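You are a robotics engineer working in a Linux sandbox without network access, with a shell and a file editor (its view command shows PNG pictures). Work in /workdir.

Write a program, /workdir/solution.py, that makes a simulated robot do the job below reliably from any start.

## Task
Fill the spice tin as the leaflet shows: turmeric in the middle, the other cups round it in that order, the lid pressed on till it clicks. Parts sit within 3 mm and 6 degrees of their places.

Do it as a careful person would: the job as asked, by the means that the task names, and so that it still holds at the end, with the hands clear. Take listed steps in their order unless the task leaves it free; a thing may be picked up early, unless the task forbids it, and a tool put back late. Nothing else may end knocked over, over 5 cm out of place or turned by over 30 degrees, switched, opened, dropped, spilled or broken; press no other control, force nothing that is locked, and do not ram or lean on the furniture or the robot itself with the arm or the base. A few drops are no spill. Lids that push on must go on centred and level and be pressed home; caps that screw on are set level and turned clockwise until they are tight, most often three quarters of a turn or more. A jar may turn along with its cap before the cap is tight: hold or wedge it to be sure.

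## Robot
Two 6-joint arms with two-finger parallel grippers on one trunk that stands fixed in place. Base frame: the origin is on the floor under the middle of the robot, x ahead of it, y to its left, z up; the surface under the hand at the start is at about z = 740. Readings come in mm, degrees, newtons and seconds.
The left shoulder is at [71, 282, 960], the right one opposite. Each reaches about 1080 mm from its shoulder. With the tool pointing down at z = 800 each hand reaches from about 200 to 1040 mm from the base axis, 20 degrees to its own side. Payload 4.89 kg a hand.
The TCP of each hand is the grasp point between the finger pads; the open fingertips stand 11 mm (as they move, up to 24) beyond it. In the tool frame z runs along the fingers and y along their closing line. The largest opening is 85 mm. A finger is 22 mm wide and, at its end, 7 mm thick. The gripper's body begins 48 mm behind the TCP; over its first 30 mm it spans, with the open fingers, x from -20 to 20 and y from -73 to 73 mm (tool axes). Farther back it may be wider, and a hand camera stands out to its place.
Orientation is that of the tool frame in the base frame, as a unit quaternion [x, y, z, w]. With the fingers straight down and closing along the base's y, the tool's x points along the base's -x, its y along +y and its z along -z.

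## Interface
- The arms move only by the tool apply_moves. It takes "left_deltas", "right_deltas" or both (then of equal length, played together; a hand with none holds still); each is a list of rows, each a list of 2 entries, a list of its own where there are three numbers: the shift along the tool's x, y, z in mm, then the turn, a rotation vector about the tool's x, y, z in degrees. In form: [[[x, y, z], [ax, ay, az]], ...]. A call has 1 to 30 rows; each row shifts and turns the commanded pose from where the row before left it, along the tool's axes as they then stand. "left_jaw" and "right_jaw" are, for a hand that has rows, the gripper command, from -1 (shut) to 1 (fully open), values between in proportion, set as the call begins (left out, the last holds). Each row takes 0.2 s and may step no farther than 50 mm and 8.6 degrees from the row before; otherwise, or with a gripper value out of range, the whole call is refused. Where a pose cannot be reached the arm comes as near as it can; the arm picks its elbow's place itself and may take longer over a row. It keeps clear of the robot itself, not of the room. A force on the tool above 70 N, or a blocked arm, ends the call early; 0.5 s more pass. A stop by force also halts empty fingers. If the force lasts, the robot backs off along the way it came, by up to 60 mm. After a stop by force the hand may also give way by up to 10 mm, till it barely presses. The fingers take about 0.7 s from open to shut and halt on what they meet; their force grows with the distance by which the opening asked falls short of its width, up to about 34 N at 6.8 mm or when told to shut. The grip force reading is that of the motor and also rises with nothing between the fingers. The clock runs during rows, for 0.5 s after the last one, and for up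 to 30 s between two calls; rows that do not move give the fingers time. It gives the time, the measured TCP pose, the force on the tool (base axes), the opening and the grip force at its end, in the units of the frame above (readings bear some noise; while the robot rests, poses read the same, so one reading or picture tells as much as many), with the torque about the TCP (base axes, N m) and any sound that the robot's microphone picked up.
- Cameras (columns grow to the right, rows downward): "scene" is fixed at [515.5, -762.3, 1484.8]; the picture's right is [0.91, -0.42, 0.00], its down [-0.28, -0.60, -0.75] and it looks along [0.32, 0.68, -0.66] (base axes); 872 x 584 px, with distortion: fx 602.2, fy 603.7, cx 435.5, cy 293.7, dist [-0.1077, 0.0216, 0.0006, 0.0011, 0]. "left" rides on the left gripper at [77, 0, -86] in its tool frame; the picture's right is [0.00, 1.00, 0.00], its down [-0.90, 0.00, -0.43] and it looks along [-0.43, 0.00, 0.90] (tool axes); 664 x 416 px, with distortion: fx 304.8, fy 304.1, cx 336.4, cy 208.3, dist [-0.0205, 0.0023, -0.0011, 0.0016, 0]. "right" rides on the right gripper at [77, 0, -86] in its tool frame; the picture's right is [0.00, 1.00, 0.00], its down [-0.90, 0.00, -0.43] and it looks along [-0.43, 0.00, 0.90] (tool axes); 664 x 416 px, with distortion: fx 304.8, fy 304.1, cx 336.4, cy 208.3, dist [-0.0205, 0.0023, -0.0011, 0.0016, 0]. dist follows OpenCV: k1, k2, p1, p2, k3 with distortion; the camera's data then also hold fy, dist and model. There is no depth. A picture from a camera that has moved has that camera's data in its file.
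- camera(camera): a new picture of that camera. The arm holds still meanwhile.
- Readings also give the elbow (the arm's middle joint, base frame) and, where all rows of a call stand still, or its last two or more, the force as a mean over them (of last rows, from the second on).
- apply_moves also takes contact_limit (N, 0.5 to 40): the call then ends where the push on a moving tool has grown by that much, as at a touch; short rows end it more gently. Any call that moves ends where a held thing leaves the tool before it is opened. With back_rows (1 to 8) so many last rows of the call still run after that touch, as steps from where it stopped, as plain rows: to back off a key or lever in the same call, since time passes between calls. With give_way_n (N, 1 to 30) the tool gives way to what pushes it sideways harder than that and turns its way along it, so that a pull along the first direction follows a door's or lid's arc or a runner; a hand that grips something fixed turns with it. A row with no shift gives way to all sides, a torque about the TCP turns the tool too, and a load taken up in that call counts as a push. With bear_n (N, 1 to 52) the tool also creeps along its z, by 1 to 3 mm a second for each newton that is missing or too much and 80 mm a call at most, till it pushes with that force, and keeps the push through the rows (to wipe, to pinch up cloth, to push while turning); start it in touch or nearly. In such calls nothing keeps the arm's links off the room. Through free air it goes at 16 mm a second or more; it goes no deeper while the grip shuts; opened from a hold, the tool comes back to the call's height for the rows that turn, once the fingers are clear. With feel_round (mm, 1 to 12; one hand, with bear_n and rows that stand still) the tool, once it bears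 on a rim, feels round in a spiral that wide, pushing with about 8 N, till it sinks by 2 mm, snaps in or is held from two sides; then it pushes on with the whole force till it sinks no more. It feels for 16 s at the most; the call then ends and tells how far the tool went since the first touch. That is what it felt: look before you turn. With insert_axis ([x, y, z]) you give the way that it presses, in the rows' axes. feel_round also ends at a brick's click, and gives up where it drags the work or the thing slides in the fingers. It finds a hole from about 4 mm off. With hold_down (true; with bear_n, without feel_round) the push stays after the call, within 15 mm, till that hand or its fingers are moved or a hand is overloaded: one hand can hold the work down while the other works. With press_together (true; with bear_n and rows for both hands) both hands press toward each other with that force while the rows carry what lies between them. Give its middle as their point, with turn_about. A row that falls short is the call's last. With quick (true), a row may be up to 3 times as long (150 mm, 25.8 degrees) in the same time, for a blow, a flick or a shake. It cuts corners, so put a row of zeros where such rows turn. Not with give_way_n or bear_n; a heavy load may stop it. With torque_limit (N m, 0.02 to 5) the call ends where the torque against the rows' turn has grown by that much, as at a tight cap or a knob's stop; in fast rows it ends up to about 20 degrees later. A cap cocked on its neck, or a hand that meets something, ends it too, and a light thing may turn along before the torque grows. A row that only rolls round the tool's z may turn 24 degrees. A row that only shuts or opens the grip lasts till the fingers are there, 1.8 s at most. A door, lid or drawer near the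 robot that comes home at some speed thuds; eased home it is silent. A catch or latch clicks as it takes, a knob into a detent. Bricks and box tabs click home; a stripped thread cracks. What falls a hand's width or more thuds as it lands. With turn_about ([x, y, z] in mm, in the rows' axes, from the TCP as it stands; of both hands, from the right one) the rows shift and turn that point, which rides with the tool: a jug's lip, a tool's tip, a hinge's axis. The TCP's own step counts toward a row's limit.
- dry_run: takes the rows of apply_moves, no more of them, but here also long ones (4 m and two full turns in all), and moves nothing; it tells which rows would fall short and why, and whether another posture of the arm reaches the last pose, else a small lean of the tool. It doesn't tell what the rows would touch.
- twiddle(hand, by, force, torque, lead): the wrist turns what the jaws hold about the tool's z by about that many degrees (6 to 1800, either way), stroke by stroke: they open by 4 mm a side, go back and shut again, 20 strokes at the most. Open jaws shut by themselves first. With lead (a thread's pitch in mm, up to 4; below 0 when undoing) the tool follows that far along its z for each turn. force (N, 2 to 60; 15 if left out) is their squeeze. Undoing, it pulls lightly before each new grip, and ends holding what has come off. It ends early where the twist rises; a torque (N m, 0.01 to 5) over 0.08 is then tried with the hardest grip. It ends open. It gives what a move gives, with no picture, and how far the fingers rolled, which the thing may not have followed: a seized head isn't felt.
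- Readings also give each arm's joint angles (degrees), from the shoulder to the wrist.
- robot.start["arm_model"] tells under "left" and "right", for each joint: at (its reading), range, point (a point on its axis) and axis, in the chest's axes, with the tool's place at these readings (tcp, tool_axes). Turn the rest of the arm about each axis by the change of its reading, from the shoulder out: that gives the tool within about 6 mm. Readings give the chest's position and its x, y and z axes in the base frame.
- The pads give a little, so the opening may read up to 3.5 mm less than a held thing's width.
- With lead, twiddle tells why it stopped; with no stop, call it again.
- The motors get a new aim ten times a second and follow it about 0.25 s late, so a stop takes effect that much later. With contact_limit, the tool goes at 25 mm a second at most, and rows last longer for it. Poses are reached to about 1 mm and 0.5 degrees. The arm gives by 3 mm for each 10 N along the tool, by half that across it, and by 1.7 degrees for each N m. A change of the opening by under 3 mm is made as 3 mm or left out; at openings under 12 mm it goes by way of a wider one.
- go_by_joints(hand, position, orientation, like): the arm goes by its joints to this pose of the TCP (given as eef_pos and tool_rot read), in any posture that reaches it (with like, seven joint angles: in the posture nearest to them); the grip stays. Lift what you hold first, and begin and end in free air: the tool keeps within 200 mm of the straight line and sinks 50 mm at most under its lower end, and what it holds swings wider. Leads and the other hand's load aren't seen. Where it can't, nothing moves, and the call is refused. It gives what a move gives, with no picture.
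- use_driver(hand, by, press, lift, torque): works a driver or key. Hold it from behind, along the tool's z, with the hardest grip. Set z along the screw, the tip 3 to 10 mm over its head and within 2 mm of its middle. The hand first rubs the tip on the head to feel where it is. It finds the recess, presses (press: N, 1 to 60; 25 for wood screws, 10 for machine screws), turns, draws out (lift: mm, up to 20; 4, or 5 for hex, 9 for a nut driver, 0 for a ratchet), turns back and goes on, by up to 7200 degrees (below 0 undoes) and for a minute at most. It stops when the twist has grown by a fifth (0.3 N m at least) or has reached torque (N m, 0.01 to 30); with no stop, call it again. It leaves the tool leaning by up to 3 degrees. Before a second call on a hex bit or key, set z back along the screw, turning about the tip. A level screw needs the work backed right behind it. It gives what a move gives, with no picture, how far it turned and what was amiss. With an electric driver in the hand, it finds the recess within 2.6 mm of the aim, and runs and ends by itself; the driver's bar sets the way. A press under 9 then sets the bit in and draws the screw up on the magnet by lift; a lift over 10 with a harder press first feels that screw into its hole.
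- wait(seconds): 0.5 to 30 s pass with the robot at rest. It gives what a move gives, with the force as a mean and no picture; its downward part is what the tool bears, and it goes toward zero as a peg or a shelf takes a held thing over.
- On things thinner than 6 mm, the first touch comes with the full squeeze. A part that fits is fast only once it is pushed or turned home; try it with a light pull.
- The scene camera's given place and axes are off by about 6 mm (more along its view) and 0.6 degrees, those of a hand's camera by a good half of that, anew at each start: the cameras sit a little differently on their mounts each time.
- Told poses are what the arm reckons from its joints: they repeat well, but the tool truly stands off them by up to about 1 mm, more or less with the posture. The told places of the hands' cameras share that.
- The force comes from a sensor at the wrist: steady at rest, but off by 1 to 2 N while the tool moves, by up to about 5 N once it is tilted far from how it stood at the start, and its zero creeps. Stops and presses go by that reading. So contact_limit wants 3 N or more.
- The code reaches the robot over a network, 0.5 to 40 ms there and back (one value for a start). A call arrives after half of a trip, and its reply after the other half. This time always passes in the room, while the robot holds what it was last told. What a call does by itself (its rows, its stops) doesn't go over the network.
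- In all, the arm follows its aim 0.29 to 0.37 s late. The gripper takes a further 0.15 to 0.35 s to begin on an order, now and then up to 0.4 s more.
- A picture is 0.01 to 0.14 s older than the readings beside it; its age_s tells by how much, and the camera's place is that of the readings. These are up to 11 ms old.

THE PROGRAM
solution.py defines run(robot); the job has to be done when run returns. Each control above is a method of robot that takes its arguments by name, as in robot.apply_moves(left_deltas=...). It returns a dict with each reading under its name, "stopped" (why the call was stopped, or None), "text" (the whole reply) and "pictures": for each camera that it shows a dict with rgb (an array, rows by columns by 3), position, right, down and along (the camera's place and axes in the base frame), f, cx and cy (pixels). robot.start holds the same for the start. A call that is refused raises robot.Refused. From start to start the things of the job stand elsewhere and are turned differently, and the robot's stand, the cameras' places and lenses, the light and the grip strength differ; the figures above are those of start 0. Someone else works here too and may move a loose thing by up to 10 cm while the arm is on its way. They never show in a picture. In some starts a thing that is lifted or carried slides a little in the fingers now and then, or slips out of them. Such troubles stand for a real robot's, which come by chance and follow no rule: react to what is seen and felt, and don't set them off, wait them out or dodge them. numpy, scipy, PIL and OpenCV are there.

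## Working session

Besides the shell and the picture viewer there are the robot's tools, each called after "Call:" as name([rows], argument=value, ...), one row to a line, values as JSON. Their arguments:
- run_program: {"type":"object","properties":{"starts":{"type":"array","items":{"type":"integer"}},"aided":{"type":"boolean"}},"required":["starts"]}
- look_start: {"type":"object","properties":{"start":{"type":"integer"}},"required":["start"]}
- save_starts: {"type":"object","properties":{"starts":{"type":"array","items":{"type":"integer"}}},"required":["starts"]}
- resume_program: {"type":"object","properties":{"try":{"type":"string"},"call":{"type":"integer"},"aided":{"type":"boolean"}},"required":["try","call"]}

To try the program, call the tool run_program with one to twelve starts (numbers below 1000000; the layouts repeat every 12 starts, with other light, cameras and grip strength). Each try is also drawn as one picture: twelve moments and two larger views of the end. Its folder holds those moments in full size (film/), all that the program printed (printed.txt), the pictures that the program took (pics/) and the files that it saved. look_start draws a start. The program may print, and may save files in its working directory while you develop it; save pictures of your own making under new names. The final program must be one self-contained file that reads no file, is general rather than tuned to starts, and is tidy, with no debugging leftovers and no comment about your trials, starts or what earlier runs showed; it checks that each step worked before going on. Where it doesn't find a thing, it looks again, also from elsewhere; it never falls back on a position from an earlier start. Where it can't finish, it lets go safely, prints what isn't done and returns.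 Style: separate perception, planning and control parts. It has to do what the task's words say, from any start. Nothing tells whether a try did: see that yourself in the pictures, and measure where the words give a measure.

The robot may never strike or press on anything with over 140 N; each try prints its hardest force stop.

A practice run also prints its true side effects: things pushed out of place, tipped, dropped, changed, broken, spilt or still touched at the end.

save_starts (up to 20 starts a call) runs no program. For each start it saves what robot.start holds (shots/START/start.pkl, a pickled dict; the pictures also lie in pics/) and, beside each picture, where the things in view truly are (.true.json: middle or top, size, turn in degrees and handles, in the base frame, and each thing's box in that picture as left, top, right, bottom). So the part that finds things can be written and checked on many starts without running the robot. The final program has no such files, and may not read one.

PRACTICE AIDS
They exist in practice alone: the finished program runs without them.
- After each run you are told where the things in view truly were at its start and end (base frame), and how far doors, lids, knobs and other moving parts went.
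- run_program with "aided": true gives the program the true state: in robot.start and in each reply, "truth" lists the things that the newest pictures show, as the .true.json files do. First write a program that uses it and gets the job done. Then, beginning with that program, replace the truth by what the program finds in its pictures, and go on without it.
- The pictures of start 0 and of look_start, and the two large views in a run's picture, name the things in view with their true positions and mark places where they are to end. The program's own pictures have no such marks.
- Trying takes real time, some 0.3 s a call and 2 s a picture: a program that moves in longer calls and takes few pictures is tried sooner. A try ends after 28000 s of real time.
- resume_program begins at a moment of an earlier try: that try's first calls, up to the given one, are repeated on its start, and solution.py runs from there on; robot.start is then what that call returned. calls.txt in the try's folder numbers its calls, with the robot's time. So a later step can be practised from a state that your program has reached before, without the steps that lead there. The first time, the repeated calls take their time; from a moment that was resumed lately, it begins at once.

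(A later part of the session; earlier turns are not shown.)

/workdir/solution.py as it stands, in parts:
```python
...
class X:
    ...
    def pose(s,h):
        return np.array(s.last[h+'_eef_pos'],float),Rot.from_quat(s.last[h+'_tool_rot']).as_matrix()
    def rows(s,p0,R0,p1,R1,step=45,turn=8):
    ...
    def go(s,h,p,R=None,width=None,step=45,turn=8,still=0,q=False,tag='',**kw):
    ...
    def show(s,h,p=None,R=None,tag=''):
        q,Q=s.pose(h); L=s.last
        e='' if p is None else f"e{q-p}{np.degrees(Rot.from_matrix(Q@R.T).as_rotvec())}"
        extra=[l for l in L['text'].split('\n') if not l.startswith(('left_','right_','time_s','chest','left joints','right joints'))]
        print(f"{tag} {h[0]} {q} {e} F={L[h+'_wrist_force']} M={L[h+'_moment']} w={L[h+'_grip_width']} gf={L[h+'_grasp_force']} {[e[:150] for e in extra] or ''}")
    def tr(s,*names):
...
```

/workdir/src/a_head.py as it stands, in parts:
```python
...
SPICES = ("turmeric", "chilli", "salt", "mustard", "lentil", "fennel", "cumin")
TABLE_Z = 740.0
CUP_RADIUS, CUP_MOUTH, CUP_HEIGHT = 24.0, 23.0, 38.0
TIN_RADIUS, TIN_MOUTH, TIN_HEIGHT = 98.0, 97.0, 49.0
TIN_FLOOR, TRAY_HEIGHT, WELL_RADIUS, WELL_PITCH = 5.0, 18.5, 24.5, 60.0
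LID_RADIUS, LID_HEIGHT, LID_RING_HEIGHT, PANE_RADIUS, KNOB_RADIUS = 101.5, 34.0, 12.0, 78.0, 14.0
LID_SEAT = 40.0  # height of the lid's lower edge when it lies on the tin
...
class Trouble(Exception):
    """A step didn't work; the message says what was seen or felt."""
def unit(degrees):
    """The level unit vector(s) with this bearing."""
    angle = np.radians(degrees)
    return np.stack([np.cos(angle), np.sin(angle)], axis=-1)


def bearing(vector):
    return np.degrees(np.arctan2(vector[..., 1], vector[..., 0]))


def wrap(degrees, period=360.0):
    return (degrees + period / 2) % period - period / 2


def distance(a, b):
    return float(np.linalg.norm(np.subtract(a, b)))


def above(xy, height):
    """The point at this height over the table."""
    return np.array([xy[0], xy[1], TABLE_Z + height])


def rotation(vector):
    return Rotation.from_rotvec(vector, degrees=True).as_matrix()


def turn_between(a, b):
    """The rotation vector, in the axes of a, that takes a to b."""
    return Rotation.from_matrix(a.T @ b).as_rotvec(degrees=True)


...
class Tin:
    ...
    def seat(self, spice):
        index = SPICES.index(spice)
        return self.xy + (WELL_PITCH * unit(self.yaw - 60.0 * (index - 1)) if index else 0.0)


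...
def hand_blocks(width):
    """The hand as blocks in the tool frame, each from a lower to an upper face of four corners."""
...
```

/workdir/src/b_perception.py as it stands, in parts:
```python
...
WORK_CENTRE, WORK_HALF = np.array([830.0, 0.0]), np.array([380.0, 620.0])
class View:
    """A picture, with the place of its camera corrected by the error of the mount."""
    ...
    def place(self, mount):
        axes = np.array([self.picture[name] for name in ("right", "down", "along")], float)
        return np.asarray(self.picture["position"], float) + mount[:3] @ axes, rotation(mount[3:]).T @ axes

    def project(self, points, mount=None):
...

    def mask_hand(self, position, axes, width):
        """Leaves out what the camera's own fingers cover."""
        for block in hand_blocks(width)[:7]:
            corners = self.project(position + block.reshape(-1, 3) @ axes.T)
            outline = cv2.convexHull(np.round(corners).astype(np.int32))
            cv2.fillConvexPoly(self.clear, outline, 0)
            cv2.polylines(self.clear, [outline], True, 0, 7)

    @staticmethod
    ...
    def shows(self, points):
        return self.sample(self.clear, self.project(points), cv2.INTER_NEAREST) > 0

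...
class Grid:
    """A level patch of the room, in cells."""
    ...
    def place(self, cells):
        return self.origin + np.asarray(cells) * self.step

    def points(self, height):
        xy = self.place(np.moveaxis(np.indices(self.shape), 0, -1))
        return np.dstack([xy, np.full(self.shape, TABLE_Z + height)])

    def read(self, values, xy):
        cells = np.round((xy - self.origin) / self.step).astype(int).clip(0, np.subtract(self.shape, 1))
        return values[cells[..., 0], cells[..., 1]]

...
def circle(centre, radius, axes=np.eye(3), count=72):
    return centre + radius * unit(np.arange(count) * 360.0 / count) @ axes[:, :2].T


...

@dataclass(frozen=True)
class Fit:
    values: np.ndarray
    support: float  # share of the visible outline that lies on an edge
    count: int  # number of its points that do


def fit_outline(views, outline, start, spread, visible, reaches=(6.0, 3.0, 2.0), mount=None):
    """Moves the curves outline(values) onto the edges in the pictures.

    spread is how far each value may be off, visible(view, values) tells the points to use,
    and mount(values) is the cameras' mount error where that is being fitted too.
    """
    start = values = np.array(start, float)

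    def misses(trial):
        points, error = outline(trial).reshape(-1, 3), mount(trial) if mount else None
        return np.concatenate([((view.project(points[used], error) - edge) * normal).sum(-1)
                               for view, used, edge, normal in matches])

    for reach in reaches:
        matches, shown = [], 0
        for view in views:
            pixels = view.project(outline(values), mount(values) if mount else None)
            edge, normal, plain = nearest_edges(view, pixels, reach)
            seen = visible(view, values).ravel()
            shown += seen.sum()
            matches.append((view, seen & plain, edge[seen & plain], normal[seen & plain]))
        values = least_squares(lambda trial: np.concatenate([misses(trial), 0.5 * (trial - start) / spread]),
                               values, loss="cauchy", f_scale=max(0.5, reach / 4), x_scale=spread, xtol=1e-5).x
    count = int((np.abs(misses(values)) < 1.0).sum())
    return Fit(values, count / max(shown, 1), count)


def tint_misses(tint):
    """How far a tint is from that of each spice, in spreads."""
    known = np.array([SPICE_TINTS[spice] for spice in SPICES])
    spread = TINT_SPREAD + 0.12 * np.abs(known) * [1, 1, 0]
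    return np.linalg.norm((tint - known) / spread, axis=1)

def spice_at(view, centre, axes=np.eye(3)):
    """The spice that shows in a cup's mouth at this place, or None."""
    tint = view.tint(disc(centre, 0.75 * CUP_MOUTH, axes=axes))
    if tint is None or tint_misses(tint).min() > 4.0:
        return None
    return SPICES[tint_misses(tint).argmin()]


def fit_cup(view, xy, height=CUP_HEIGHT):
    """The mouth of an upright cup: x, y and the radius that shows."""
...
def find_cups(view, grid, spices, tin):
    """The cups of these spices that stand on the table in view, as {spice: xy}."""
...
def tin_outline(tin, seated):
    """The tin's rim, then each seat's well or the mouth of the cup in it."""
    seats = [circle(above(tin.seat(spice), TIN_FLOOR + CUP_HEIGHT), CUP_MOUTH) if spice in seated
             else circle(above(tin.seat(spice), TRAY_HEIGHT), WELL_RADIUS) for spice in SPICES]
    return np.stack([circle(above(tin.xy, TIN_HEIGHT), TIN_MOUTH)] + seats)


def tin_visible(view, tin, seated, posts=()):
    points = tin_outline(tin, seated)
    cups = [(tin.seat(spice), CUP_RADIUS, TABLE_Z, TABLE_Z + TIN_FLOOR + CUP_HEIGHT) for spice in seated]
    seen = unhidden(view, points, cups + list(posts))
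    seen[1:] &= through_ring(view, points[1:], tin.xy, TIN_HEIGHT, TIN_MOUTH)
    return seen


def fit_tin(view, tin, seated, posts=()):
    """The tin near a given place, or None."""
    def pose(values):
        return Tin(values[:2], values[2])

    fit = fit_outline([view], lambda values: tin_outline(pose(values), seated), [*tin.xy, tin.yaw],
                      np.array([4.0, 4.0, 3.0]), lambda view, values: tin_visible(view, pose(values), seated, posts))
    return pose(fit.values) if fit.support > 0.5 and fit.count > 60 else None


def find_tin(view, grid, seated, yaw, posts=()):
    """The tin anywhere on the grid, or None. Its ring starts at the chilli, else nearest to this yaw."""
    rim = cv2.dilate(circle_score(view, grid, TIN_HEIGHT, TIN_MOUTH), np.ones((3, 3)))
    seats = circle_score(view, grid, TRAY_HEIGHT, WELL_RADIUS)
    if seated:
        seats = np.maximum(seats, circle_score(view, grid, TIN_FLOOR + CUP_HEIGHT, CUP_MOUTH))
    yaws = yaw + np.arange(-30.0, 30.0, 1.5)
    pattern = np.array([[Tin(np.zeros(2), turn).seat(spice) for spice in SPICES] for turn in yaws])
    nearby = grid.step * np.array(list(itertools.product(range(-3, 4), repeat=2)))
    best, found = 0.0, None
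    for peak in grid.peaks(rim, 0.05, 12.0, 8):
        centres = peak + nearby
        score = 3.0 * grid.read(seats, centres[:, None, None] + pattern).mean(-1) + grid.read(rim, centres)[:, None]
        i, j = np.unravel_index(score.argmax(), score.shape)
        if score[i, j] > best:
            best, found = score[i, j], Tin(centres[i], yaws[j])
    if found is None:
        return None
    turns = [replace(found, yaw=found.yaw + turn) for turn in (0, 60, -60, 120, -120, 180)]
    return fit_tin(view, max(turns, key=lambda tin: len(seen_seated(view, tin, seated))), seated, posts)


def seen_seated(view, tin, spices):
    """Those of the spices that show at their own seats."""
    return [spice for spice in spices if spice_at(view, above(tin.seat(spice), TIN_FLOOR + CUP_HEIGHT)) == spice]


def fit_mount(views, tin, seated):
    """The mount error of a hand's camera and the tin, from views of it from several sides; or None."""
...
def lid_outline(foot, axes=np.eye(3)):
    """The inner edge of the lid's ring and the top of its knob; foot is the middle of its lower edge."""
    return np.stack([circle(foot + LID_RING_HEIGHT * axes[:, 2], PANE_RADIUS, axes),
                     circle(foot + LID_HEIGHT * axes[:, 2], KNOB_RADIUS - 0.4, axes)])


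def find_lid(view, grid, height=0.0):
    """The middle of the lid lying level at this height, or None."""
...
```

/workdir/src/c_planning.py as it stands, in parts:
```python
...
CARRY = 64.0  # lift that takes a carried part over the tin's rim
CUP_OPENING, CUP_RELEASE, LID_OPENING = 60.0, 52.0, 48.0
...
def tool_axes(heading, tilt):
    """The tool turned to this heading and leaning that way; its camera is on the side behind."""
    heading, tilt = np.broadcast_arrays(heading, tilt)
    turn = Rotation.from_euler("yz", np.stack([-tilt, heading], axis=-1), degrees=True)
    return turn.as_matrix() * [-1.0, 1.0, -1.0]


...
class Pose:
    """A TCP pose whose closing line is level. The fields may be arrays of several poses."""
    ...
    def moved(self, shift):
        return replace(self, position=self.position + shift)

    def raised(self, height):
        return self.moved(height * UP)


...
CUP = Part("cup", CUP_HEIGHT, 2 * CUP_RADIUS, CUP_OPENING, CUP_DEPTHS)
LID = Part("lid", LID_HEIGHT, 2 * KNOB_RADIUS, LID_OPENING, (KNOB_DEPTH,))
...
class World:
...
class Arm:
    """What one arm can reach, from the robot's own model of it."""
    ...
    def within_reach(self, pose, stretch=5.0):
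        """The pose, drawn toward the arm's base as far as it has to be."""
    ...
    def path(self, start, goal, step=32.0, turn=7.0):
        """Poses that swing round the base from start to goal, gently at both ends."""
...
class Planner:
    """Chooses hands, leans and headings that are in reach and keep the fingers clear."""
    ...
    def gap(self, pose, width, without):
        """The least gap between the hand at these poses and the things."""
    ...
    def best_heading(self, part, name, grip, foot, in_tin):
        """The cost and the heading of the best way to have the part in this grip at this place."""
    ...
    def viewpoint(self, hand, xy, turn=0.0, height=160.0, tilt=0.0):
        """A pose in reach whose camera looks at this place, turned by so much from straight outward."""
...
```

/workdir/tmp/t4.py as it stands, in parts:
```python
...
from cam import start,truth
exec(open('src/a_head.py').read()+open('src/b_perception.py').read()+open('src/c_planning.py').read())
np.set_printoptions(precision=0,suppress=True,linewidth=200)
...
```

```bash
cd /workdir; python3 - <<'EOF'
s=open('src/b_perception.py').read()
s+='''@dataclass(frozen=True)
class Hold:
    """How a part sits in the fingers: the middle of its foot and its axes, in the tool frame."""
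    foot: np.ndarray
    axes: np.ndarray
    mouth: float = CUP_MOUTH  # radius at which a cup's mouth shows

    def in_room(self, tool):
        position, axes = tool
        return position + axes @ self.foot, axes @ self.axes

    def slid(self, values, height):
        """After a shift and a swing about the closing line through the part's top."""
        axes = rotation([0.0, values[3], 0.0]) @ self.axes
        return replace(self, foot=self.foot + values[:3] + height * (self.axes[:, 2] - axes[:, 2]), axes=axes)


def fit_held_cup(view, tool, hold):
    """How the cup sits in the fingers now, or None."""
    def outline(values):
        foot, axes = hold.slid(values, CUP_HEIGHT).in_room(tool)
        return circle(foot + CUP_HEIGHT * axes[:, 2], hold.mouth, axes)[None]

    fit = fit_outline([view], outline, np.zeros(4), np.array([2.0, 0.3, 2.0, 2.0]),
                      lambda view, values: np.ones((1, 72), bool), (8.0, 4.0, 2.0))
    return hold.slid(fit.values, CUP_HEIGHT) if fit.support > 0.5 else None


def fit_held_lid(view, tool, hold):
    """How the lid sits in the fingers now, or None."""
    def outline(values):
        return lid_outline(*hold.slid(values, LID_HEIGHT).in_room(tool))

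    fit = fit_outline([view], outline, np.zeros(4), np.array([2.0, 0.5, 2.0, 2.0]),
                      lambda view, values: view.shows(outline(values)), (12.0, 6.0, 3.0, 2.0))
    return hold.slid(fit.values, LID_HEIGHT) if fit.support > 0.45 else None


'''
s=s.replace('''def fit_tin(view, tin, seated, posts=()):
    """The tin near a given place, or None."""
    def pose(values):
        return Tin(values[:2], values[2])

    fit = fit_outline([view], lambda values: tin_outline(pose(values), seated), [*tin.xy, tin.yaw],
                      np.array([4.0, 4.0, 3.0]), lambda view, values: tin_visible(view, pose(values), seated, posts))
''','''def fit_tin(view, tin, seated):
    """The tin near a given place, or None."""
    def pose(values):
        return Tin(values[:2], values[2])

    fit = fit_outline([view], lambda values: tin_outline(pose(values), seated), [*tin.xy, tin.yaw],
                      np.array([4.0, 4.0, 3.0]), lambda view, values: tin_visible(view, pose(values), seated))
''').replace("def tin_visible(view, tin, seated, posts=()):","def tin_visible(view, tin, seated):").replace("cups + list(posts))","cups)").replace("def find_tin(view, grid, seated, yaw, posts=()):","def find_tin(view, grid, seated, yaw):").replace("seated))), seated, posts)","seated))), seated)")
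s=s.replace('''    def mask_hand(self, position, axes, width):
        """Leaves out what the camera's own fingers cover."""
        for block in hand_blocks(width)[:7]:
            corners = self.project(position + block.reshape(-1, 3) @ axes.T)
            outline = cv2.convexHull(np.round(corners).astype(np.int32))
            cv2.fillConvexPoly(self.clear, outline, 0)
            cv2.polylines(self.clear, [outline], True, 0, 7)
''','''    def mask(self, points):
        """Leaves out what a convex thing with these corners covers."""
        outline = cv2.convexHull(np.round(self.project(points.reshape(-1, 3))).astype(np.int32))
        cv2.fillConvexPoly(self.clear, outline, 0)
        cv2.polylines(self.clear, [outline], True, 0, 7)

    def mask_fingers(self, tool, width):
        position, axes = tool
        for block in hand_blocks(width)[:6]:
            self.mask(position + block @ axes.T)

    def mask_cup(self, foot, axes):
        self.mask(np.stack([circle(foot + rise * axes[:, 2], CUP_RADIUS, axes) for rise in (0.0, CUP_HEIGHT)]))

    def mask_lid(self, foot, axes):
        """Leaves out all but what shows through the lid's pane."""
        self.mask(np.stack([circle(foot + rise * axes[:, 2], KNOB_RADIUS, axes) for rise in (10.0, LID_HEIGHT)]))
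        pane = np.zeros_like(self.clear)
        edge = self.project(circle(foot + LID_RING_HEIGHT * axes[:, 2], PANE_RADIUS - 3.0, axes))
        cv2.fillPoly(pane, [np.round(edge).astype(np.int32)], 1)
        self.clear &= pane
''')
open('src/b_perception.py','w').write(s)
EOF
cat > src/d_control.py <<'EOF'
# ======================================================================================
# Control
# ======================================================================================

STILL = [[0.0, 0.0, 0.0], [0.0, 0.0, 0.0]]
TOUCH, SEATING_PUSH, HARDEST_PRESS = 5.0, 8.0, 45.0  # N
TRIES = 8


class Hand:
    """One arm with its gripper and its camera."""

    def __init__(self, robot, name):
        self.robot, self.name, self.arm = robot, name, Arm(robot.start, name)
        self.reading = robot.start
        self.aim_position, self.aim_axes = self.tool
        self.pose = Pose(self.aim_position, float(bearing(self.aim_axes[:, 1])) - 90.0, 0.0)
        self.mount, self.table_colour = np.zeros(6), None
        self.part = self.hold = None

    @property
    def tool(self):
        axes = Rotation.from_quat(self.reading[self.name + "_tool_rot"]).as_matrix()
        return np.array(self.reading[self.name + "_eef_pos"], float), axes

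    @property
    def width(self):
        return self.reading[self.name + "_grip_width"]

    @property
    def upward_force(self):
        return self.reading[self.name + "_wrist_force"][2]

    @property
    def heard_click(self):
        return any(word in str(self.reading.get("heard", "")) for word in ("snap", "click"))

    def follow(self, poses, rest=0, **options):
        """Steps through the poses; returns whether something stopped the hand on the way."""
        for first in range(0, len(poses), 26):
            rows, start = [], self.aim_position
            for pose in poses[first:first + 26]:
                shift = self.aim_axes.T @ (pose.position - self.aim_position)
                rows.append([shift.tolist(), turn_between(self.aim_axes, pose.axes).tolist()])
                self.aim_position, self.aim_axes = pose.position, pose.axes
            self.reading = self.robot.apply_moves(**{self.name + "_deltas": rows + [STILL] * rest}, **options)
            self.pose = pose
            if self.reading["stopped"]:
                self.take_up_stop(start, poses[first:first + 26])
                self.check_hold()
                return True
        self.check_hold()
        return False

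    def take_up_stop(self, start, poses):
        """The commanded pose now lies as far along the rows as the tool got."""
        position, axes = self.tool
        way = poses[-1].position - start
        if all(np.allclose(pose.axes, self.aim_axes) for pose in poses) and np.linalg.norm(way) > 0.5:
            on_line = start + way * ((position - start) @ way) / (way @ way)
            self.aim_position = on_line if distance(on_line, position) < 2.0 else position
        else:
            self.aim_position, self.aim_axes = position, axes
        heading = float(bearing(self.aim_axes[:, 1])) - 90.0
        tilt = np.degrees(np.arctan2(self.aim_axes[:2, 2] @ unit(heading), -self.aim_axes[2, 2]))
        self.pose = Pose(self.aim_position, heading, float(tilt))

    def check_hold(self):
        if self.part and abs(self.width - self.part.width) > 4.5:
            name, self.part, self.hold = self.part.name, None, None
            raise Trouble(f"the {name} has left the fingers")

    def line(self, goal, step):
        start = self.pose
        change = goal.position - start.position, wrap(goal.heading - start.heading), goal.tilt - start.tilt
        rows = int(max(np.linalg.norm(change[0]) / step, np.hypot(*change[1:]) / 4.0)) + 1
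        return [Pose(start.position + share * change[0], start.heading + share * change[1],
                     start.tilt + share * change[2]) for share in np.arange(1, rows + 1) / rows]

    def in_free_air(self, poses, **options):
        if self.follow(poses, rest=1, **options):
            raise Trouble(f"the {self.name} hand was stopped: {self.reading['stopped']}")
        error = self.tool[0] - self.aim_position
        self.aim_position = self.aim_position + error * (0.3 if np.linalg.norm(error) < 2.0 else 0.8)

    def shift(self, goal, step=16.0):
        self.in_free_air(self.line(goal, step))

    def lower(self, goal, force=TOUCH, step=5.0):
        """Goes straight to the goal; returns whether the hand met something before it."""
        return self.follow(self.line(goal, step), contact_limit=force)

    def rise(self, height=104.0):
        """Lifts the TCP straight up till it is at least this high over the table."""
        missing = TABLE_Z + height - self.pose.position[2]
        if missing > 1.0:
            self.shift(self.arm.within_reach(self.pose.raised(missing), 2.0))

    def travel(self, goal, opening=None):
        self.rise()
        jaw = {} if opening is None else {self.name + "_jaw": opening / 42.5 - 1.0}
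        self.in_free_air(self.arm.path(self.pose, goal), **jaw)

    def park(self):
        if distance(self.pose.position, self.arm.park().position) > 5.0:
            self.travel(self.arm.park())

    def set_opening(self, opening):
        self.part = self.hold = None
        self.follow([self.pose], rest=3, **{self.name + "_jaw": opening / 42.5 - 1.0})

    def look(self):
        view = View(self.robot.camera(camera=self.name)["pictures"][self.name], self.mount, self.table_colour)
        view.mask_fingers(self.tool, self.width)
        return view

    def carrying(self, foot, heading):
        """The pose that has the held part upright with its foot at this place."""
        up = self.hold.axes[:, 2]
        tilt = float(np.degrees(np.arctan2(-up[0], -up[2])))
        return Pose(foot - tool_axes(heading, tilt) @ self.hold.foot, heading, tilt)

    @property
    def foot(self):
        return self.hold.in_room(self.tool)[0]


class Job:
    def __init__(self, robot):
        self.robot, self.world = robot, World()
        self.hands = {name: Hand(robot, name) for name in ("left", "right")}
        self.planner = Planner({name: hand.arm for name, hand in self.hands.items()}, self.world)
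        self.scene_mount, self.calibrated, self.closed = np.zeros(6), set(), False

    # ---- looking -----------------------------------------------------------------------

    def hand(self, name):
        """This hand, with the other one out of its way."""
        for other in self.hands.values():
            if other.name != name:
                other.park()
        return self.hands[name]

    def scene_view(self):
        for hand in self.hands.values():
            hand.park()
        return View(self.robot.camera(camera="scene")["pictures"]["scene"], self.scene_mount)

    def views_of_table(self):
        """The scene camera's view, then for as long as more are asked for, the hands' views from above."""
        yield self.scene_view()
        for name, y in (("left", 300.0), ("left", 60.0), ("right", -60.0), ("right", -300.0)):
            for x in (680.0, 930.0):
                hand = self.hand(name)
                hand.travel(self.planner.viewpoint(name, np.array([x, y]), height=260.0), 85.0)
                yield hand.look()

    def survey(self):
        """Finds the tin, the lid and the cups that still stand on the table."""
        world, grid = self.world, Grid(WORK_CENTRE, WORK_HALF, 2.0)
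        loose = [spice for spice in SPICES if spice not in world.seated]
        tin, lid, cups = None, None, {}
        for view in self.views_of_table():
            tin = tin or find_tin(view, grid, world.seated, world.tin.yaw if world.tin else 0.0)
            lid = find_lid(view, grid) if lid is None else lid
            if tin:
                cups = {**find_cups(view, grid, loose, tin), **cups}
            if tin and lid is not None and len(cups) == len(loose):
                break
        if tin is None:
            raise Trouble("the tin isn't in sight")
        if world.tin is None or distance(tin.xy, world.tin.xy) > 4.0 or abs(wrap(tin.yaw - world.tin.yaw)) > 3.0:
            world.tin = tin
        world.lid, world.cups = lid, cups

    def sight_tin(self, view):
        """Updates the tin's place from a hand's view; returns how far it lies from where it was."""
        world, before = self.world, self.world.tin
        tin = (fit_tin(view, before, world.seated)
               or find_tin(view, Grid(before.xy, 230.0, 1.5), world.seated, before.yaw))
        if tin is None:
            raise Trouble("the hand's camera doesn't see the tin")
        world.tin = tin
        return max(distance(tin.seat(spice), before.seat(spice)) for spice in SPICES)

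    def calibrate(self, name):
        """Finds how the hand's camera sits on its mount, from views of the tin from three sides."""
        hand, world = self.hand(name), self.world
        views, places = [], []
        hand.mount = np.zeros(6)
        for turn, height in ((0.0, 200.0), (70.0, 110.0), (-70.0, 110.0)):
            hand.travel(self.planner.viewpoint(name, world.tin.xy, turn, height), 85.0)
            views.append(hand.look())
            if len(views) == 1:
                hand.table_colour = views[0].table_colour
            self.sight_tin(views[-1])
            places.append(world.tin.xy)
        found = fit_mount(views, replace(world.tin, xy=np.mean(places, axis=0)), world.seated)
        if found is None:
            raise Trouble(f"the {name} camera's views of the tin don't agree")
        hand.mount, world.tin = found
        self.calibrated.add(name)

    def align_scene(self):
        """Shifts the scene camera so that it sees the tin where the hands do."""
        view = self.scene_view()
        tin = find_tin(view, Grid(self.world.tin.xy, 150.0, 2.0), self.world.seated, self.world.tin.yaw)
        if tin and distance(tin.xy, self.world.tin.xy) < 35.0:
            self.scene_mount[:3] += view.axes @ np.append(self.world.tin.xy - tin.xy, 0.0)

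    def sight_part(self, view, name, near):
        """Updates the things that a hand sees round a place; returns the named one's place or None."""
        world, grid = self.world, Grid(near, 170.0, 1.5)
        cups = find_cups(view, grid, [spice for spice in SPICES if spice not in world.seated], world.tin)
        world.cups.update(cups)
        if name != "lid":
            return cups.get(name)
        lid = find_lid(view, Grid(near, 230.0, 1.5))
        world.lid = world.lid if lid is None else lid
        return lid

    def sight_held(self, hand):
        """A view past the held part, whose seat in the fingers is measured anew."""
        view = hand.look()
        hold = (fit_held_cup if hand.part is CUP else fit_held_lid)(view, hand.tool, hand.hold)
        if hold is not None:
            hand.hold = hold
        (view.mask_cup if hand.part is CUP else view.mask_lid)(*hand.hold.in_room(hand.tool))
        return view

    # ---- handling ----------------------------------------------------------------------

    def pick(self, hand, part, name, xy, transfer):
        grip, heading = transfer.grip, transfer.pick_heading
        hand.travel(grip.pose(part, above(xy, CARRY), heading), part.opening)
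        seen = self.sight_part(hand.look(), name, xy)
        if seen is None or distance(seen, xy) > 20.0:
            raise Trouble(f"the {name} isn't where it was")
        pose = grip.pose(part, above(seen, 0.0), heading)
        if self.planner.gap(pose, part.opening, name) < 1.0:
            raise Trouble(f"something stands too close to the {name}")
        hand.shift(hand.arm.within_reach(pose.raised(CARRY - 20.0), 2.0))
        if hand.lower(pose):
            raise Trouble(f"the fingers met something over the {name}")
        hand.set_opening(0.0)
        if abs(hand.width - part.width) > 3.5:
            raise Trouble(f"the fingers didn't close on the {name}")
        hand.hold, hand.part = self.first_hold(hand, part, name, seen), part
        hand.shift(hand.arm.within_reach(pose.raised(CARRY), 2.0))

    def first_hold(self, hand, part, name, xy):
        """How the part sits in the fingers while it still stands on the table."""
        view, (position, axes) = hand.look(), hand.tool
        if part is LID:
            seen = find_lid(view, Grid(xy, 115.0, 1.5))
            if seen is None:
                raise Trouble("what the fingers hold doesn't look like the lid")
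            return Hold(axes.T @ (above(seen, 0.0) - position), axes.T)
        view.clear[:] = 1
        fit = fit_cup(view, xy)
        if spice_at(view, above(fit.values, CUP_HEIGHT)) != name:
            raise Trouble(f"what the fingers hold doesn't look like the {name}")
        return Hold(axes.T @ (above(fit.values, 0.0) - position), axes.T, fit.values[2])

    def set_down(self, hand, xy, heading):
        """Stands the held part on the table and lets go."""
        part = hand.part
        hand.travel(hand.carrying(above(xy, CARRY), heading))
        self.sight_held(hand)
        if not hand.lower(hand.carrying(above(xy, -4.0), heading)) or hand.foot[2] > TABLE_Z + 4.0:
            raise Trouble(f"the {part.name} didn't come to stand on the table")
        hand.set_opening(part.opening)
        hand.rise()

    def over_tin(self, hand, name, grip, heading):
        """Carries the part over its place, following the tin if that has moved; returns the heading."""
        for _ in range(3):
            hand.travel(hand.carrying(above(self.target(name), CARRY), heading))
            if self.sight_tin(self.sight_held(hand)) < 6.0:
                return heading
            cost, heading = self.planner.best_heading(hand.part, name, grip, self.target(name), True)
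            if np.isinf(cost):
                break
        raise Trouble(f"the tin has moved away from the {name}")

    def target(self, name):
        tin = self.world.tin
        return above(tin.xy, LID_SEAT) if name == "lid" else above(tin.seat(name), TIN_FLOOR)

    def let_in(self, hand, name, heading, entry, deep_enough):
        """Lowers the held part into its place, whose mouth is at the height entry."""
        offsets = [np.zeros(2)] * 2 + list(1.8 * unit(heading + np.array([0, 180, 90, 270]))) + list(
            3.2 * unit(heading + np.arange(8) * 45.0))
        hand.shift(hand.carrying(above(self.target(name), CARRY - 4.0), heading))
        if hand.lower(hand.carrying(above(self.target(name), entry + 4.0), heading)):
            raise Trouble(f"the {name} met something over its place")
        for offset in offsets:
            if self.sight_tin(self.sight_held(hand)) > 6.0:
                raise Trouble(f"the tin has moved under the {name}")
            goal = self.target(name) + np.append(offset, 0.0)
            error = np.append((goal - hand.foot)[:2], 0.0)
            if np.linalg.norm(error) > 0.4:
                hand.shift(hand.pose.moved(error))
            met = hand.lower(hand.pose.raised(goal[2] - 4.0 - hand.foot[2]), SEATING_PUSH, 2.0)
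            if met and hand.foot[2] < goal[2] + deep_enough:
                return
            hand.shift(hand.pose.raised(TABLE_Z + entry + 4.0 - hand.foot[2]), 5.0)
        raise Trouble(f"the {name} doesn't go into its place")

    def seat_cup(self, hand, spice, transfer):
        heading = self.over_tin(hand, spice, transfer.grip, transfer.place_heading)
        self.let_in(hand, spice, heading, TRAY_HEIGHT, 7.0)
        hand.set_opening(CUP_RELEASE)
        hand.shift(hand.pose.raised(22.0), 6.0)
        hand.rise()
        self.world.cups.pop(spice, None)
        self.world.seated.append(spice)
        view = hand.look()
        self.sight_tin(view)
        if not seen_seated(view, self.world.tin, [spice]):
            self.world.seated.remove(spice)
            raise Trouble(f"the {spice} doesn't show in its seat")

    def close_lid(self, hand, transfer):
        heading = self.over_tin(hand, "lid", transfer.grip, transfer.place_heading)
        self.let_in(hand, "lid", heading, TIN_HEIGHT, 4.0)
        self.press(hand)
        hand.set_opening(LID_OPENING)
        hand.rise(150.0)

    def press(self, hand):
        """Presses straight down in small steps till the lid clicks."""
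        resting = hand.upward_force
        for _ in range(25):
            hand.follow([hand.pose.raised(-1.5)], rest=1)
            if hand.heard_click:
                self.closed = True
                hand.follow([hand.pose.raised(-1.5)], rest=1)
            if self.closed or hand.upward_force - resting > HARDEST_PRESS:
                break
        hand.follow(hand.line(hand.pose.raised(hand.tool[0][2] - hand.pose.position[2] - 1.0), 4.0))
        if not self.closed:
            raise Trouble("the lid doesn't click")

    def bring(self, name):
        """One carry of a cup or the lid: to its place, or first to where it can be taken better."""
        part, xy = (LID, self.world.lid) if name == "lid" else (CUP, self.world.cups.get(name))
        if xy is None:
            raise Trouble(f"the {name} isn't in sight")
        transfer = self.planner.transfer(part, name, above(xy, 0.0), self.target(name))
        if transfer.grip.hand not in self.calibrated:
            self.calibrate(transfer.grip.hand)
        hand = self.hand(transfer.grip.hand)
        self.pick(hand, part, name, xy, transfer)
        try:
            if transfer.rest is not None:
                self.set_down(hand, transfer.rest, transfer.place_heading)
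            elif part is CUP:
                self.seat_cup(hand, name, transfer)
            else:
                self.close_lid(hand, transfer)
        except Trouble:
            if hand.part and not self.closed:
                self.set_down(hand, xy, transfer.pick_heading)
            raise

    def let_go(self):
        for hand in self.hands.values():
            if hand.part or hand.width < CUP_RELEASE - 2.0:
                hand.set_opening(CUP_RELEASE)
            hand.rise(130.0)

    def done(self, name):
        return self.closed if name == "lid" else name in self.world.seated

    def attempt(self, what, step, done):
        for _ in range(TRIES):
            try:
                step()
            except Trouble as trouble:
                print(f"{what}: {trouble}")
                self.let_go()
            if done():
                return
        raise Trouble(f"gave up on the {what}")

    def prepare(self):
        self.survey()
        self.calibrate(max(self.hands, key=lambda name: -distance(self.hands[name].arm.base[:2], self.world.tin.xy)))
        self.align_scene()

    def carry_out(self):
        self.attempt("survey", self.prepare, lambda: bool(self.calibrated))
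        for name in SPICES + ("lid",):
            def step():
                self.survey()
                self.bring(name)

            self.attempt(name, step, lambda: self.done(name))


def run(robot):
    job = Job(robot)
    try:
        job.carry_out()
    except (Trouble, robot.Refused) as trouble:
        print(trouble)
        job.let_go()
    for hand in job.hands.values():
        hand.park()
    missing = [name for name in SPICES + ("lid",) if not job.done(name)]
    print("Not done: " + ", ".join(missing) if missing else "The tin is filled and its lid has clicked.")
EOF
cat > src/z_dev.py <<'EOF'


# ---- development logging ----
import pickle, time, sys, copy, traceback
np.set_printoptions(precision=2, suppress=True, linewidth=200)
_LOG=[]; _ST={'n':0,'job':None,'truth':{}}
class _R:
    def __init__(s,r): s._r=r; s.start=r.start; s.Refused=r.Refused
    def __getattr__(s,k):
        f=getattr(s._r,k)
        def g(**kw):
            out=f(**kw); _ST['n']+=1
            for t in out.get('truth',[]) or []: _ST['truth'][t['name']]=t
            if k=='camera':
                j=_ST['job']; c=kw['camera']; p={a:b for a,b in out['pictures'][c].items() if a!='rgb'}
                h=j.hands.get(c)
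                _LOG.append(dict(n=_ST['n'],cam=c,pic=p,who=[f.name for f in traceback.extract_stack()[-5:-1]],world=_plain(j.world),truth=out.get('truth'),
                    tool=h and h.tool,width=h and h.width,mount=(h.mount if h else j.scene_mount).copy(),table=h and h.table_colour,hold=h and h.hold and (h.hold.foot,h.hold.axes,h.hold.mouth),part=h and h.part and h.part.name))
            elif k=='apply_moves':
                h='left' if 'left_deltas' in kw else 'right'
                extra=[l for l in out['text'].split('\n') if not l.startswith(('left_','right_','time_s','chest','left joints','right joints'))]
                extra=[e[:22]+e[29:75] if 'changed by as much' in e else e for e in extra]
                if extra: print(f"   #{_ST['n']} {h} {out[h+'_eef_pos']} F{out[h+'_wrist_force']} w{out[h+'_grip_width']} {extra}")
            return out
        return g
def _plain(w): return dict(tin=w.tin and (w.tin.xy,w.tin.yaw),lid=w.lid,cups=dict(w.cups),seated=list(w.seated))
def _T(n):
    t=_ST['truth'].get(n); return t and (t['centre'],t['tilt'],t['yaw'])
_fo=fit_outline
def fit_outline(*a,**k):
    r=_fo(*a,**k); who=sys._getframe(1).f_code.co_name; up=sys._getframe(2).f_code.co_name
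    if up not in('find_cups','<dictcomp>') and a[0][0].rgb.shape[1]<700: print(f"   #{_ST['n']} {who} {r.values} d{(r.values-np.array(a[2]))[:3]} sup {r.support:.2f}/{r.count}", _T('spice tin') or '' if who in('fit_tin','fit_mount') else '')
    return r
_tr=Planner.transfer
def _transfer(s,part,name,a,b):
    t=_tr(s,part,name,a,b); print(f"#{_ST['n']} PLAN {name} {a[:2]} {t}"); return t
Planner.transfer=_transfer
_lo=Hand.lower
def _lower(s,goal,force=TOUCH,step=5.0):
    r=_lo(s,goal,force,step)
    if s.hold and force>TOUCH: print(f"   #{_ST['n']} lowered foot {s.foot} met {r}")
    return r
Hand.lower=_lower
_init=Job.__init__
def _i(s,r): _init(s,r); _ST['job']=s
Job.__init__=_i
_run=run
def run(robot):
    try: _run(_R(robot))
    finally: pickle.dump(_LOG,open('log.pkl','wb'))
EOF
cat > build.sh <<'EOF'
#!/bin/bash
cd /workdir; cat src/a_head.py src/b_perception.py src/c_planning.py src/d_control.py > solution.py
[ "$1" = dev ] && cat src/z_dev.py >> solution.py
python3 -m py_compile solution.py
EOF
chmod +x build.sh; ./build.sh dev
```

```text
(no output)
```

Call:
run_program(starts=[1], aided=true)

```text
start 1: the program ran to its end; ended at 1214 s after 811 calls; force stops 0; side effects: none; picture: runs/006_start1/film.png
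truly, at the start (base frame, mm): spice tin middle [801.0, 5.0, 764.0], turned -88.0 degrees; turmeric cup middle [691.0, 251.0, 759.0], turned -127.0 degrees; chilli cup middle [1008.0, -78.0, 759.0], turned -99.0 degrees; salt cup middle [792.0, 313.0, 759.0], turned 48.0 degrees; mustard cup middle [954.0, 308.0, 759.0], turned 172.0 degrees; lentil cup middle [950.0, 117.0, 759.0], turned -64.0 degrees; fennel cup middle [849.0, 400.0, 759.0], turned -162.0 degrees; cumin cup middle [775.0, 157.0, 759.0], turned 166.0 degrees; spice tin lid middle [907.0, -331.0, 757.0], turned -75.0 degrees
truly, at the end (base frame, mm): spice tin middle [798.0, 4.0, 764.0], turned -87.0 degrees; turmeric cup middle [798.0, 4.0, 764.0], turned -143.0 degrees; chilli cup middle [859.0, 7.0, 764.0], turned -27.0 degrees; salt cup middle [831.0, -47.0, 764.0], turned -24.0 degrees; mustard cup middle [771.0, -49.0, 764.0], turned 4.0 degrees; lentil cup middle [738.0, 1.0, 764.0], turned 1.0 degrees; fennel cup middle [766.0, 55.0, 764.0], turned -74.0 degrees; cumin cup middle [825.0, 58.0, 764.0], turned -111.0 degrees; spice tin lid middle [798.0, 4.0, 796.0], turned -52.0 degrees
epth=9.0), pick_heading=np.float64(-20.0), place_heading=np.float64(64.0), rest=None)
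   #759 fit_cup [774.37 161.16  23.04] d[-0.62 -1.27  0.04] sup 0.90/65 
   #762 fit_held_cup [ 0.73  0.5  -0.07 -0.07] d[ 0.73  0.5  -0.07] sup 0.96/69 
   #762 fit_tin [796.94   3.78   2.22] d[-0.19  0.07  0.05] sup 0.76/309 ([798.0, 4.0, 764.0], 0, -87.0)
   #765 fit_held_cup [ 0.33  0.02 -0.06  0.24] d[ 0.33  0.02 -0.06] sup 0.90/65 
   #765 fit_tin [796.87   3.76   2.18] d[-0.06 -0.02 -0.04] sup 0.69/229 ([798.0, 4.0, 764.0], 0, -87.0)
   #767 lowered foot [824.65  55.9  745.03] met False
   #769 fit_held_cup [-0.02  0.08  0.14 -0.09] d[-0.02  0.08  0.14] sup 0.86/62 
   #769 fit_tin [796.72   3.57   2.07] d[-0.15 -0.19 -0.11] sup 0.76/252 ([798.0, 4.0, 764.0], 0, -87.0)
   #771 left [824.8, 57.8, 794.4] F[-0.4, -0.5, 0.8] w47.6 ['stopped in row 9 (left the force on the tool changed by as much as w']
   #771 lowered foot [824.59  56.66 744.88] met True
   #775 fit_tin [796.96   3.88   2.36] d[0.24 0.31 0.29] sup 0.76/332 ([798.0, 4.0, 764.0], 0, -87.0)
#777 PLAN lid [ 908.02 -335.02] Transfer(grip=Grip(hand='right', tilt=0.0, depth=15.0), pick_heading=np.float64(-4.0), place_heading=np.float64(20.0), rest=None)
   #779 find_lid [ 905.96 -331.73] d[-0.57  0.3 ] sup 0.53/72 
   #783 find_lid [ 906.56 -330.37] d[ 0.61 -0.14] sup 0.55/52 
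   #786 fit_held_lid [-0.11 -0.29  1.17  0.65] d[-0.11 -0.29  1.17] sup 0.85/80 
   #786 fit_tin [797.3    3.71   3.81] d[ 0.34 -0.17  1.46] sup 0.81/261 ([798.0, 4.0, 764.0], 0, -87.0)
   #789 fit_held_lid [-0.11  0.22 -0.02 -0.1 ] d[-0.11  0.22 -0.02] sup 0.89/84 
   #789 fit_tin [797.23   3.62   3.74] d[-0.07 -0.09 -0.08] sup 0.73/218 ([798.0, 4.0, 764.0], 0, -87.0)
   #791 lowered foot [797.91   4.17 778.96] met False
   #793 fit_held_lid [ 0.07 -0.   -0.68 -0.62] d[ 0.07 -0.   -0.68] sup 0.70/66 
   #793 fit_tin [797.54   3.81   3.72] d[ 0.32  0.19 -0.01] sup 0.70/207 ([798.0, 4.0, 764.0], 0, -87.0)
   #795 lowered foot [797.47   3.59 779.65] met False
   #797 fit_held_lid [ 0.18 -0.17  0.36 -0.12] d[ 0.18 -0.17  0.36] sup 0.69/64 
   #797 fit_tin [797.56   3.83   3.84] d[0.02 0.02 0.12] sup 0.68/190 ([798.0, 4.0, 764.0], 0, -87.0)
   #799 right [797.3, 3.1, 822.2] F[-2.1, -0.8, -0.3] w28.0 ['stopped in row 7 (righ: the force on the tool changed by as much as ']
   #799 lowered foot [798.25   3.86 779.38] met True
   #806 right [797.1, 3.1, 821.0] F[-7.7, -3.4, 15.3] w28.0 ['heard: snap']
The tin is filled and its lid has clicked.
```

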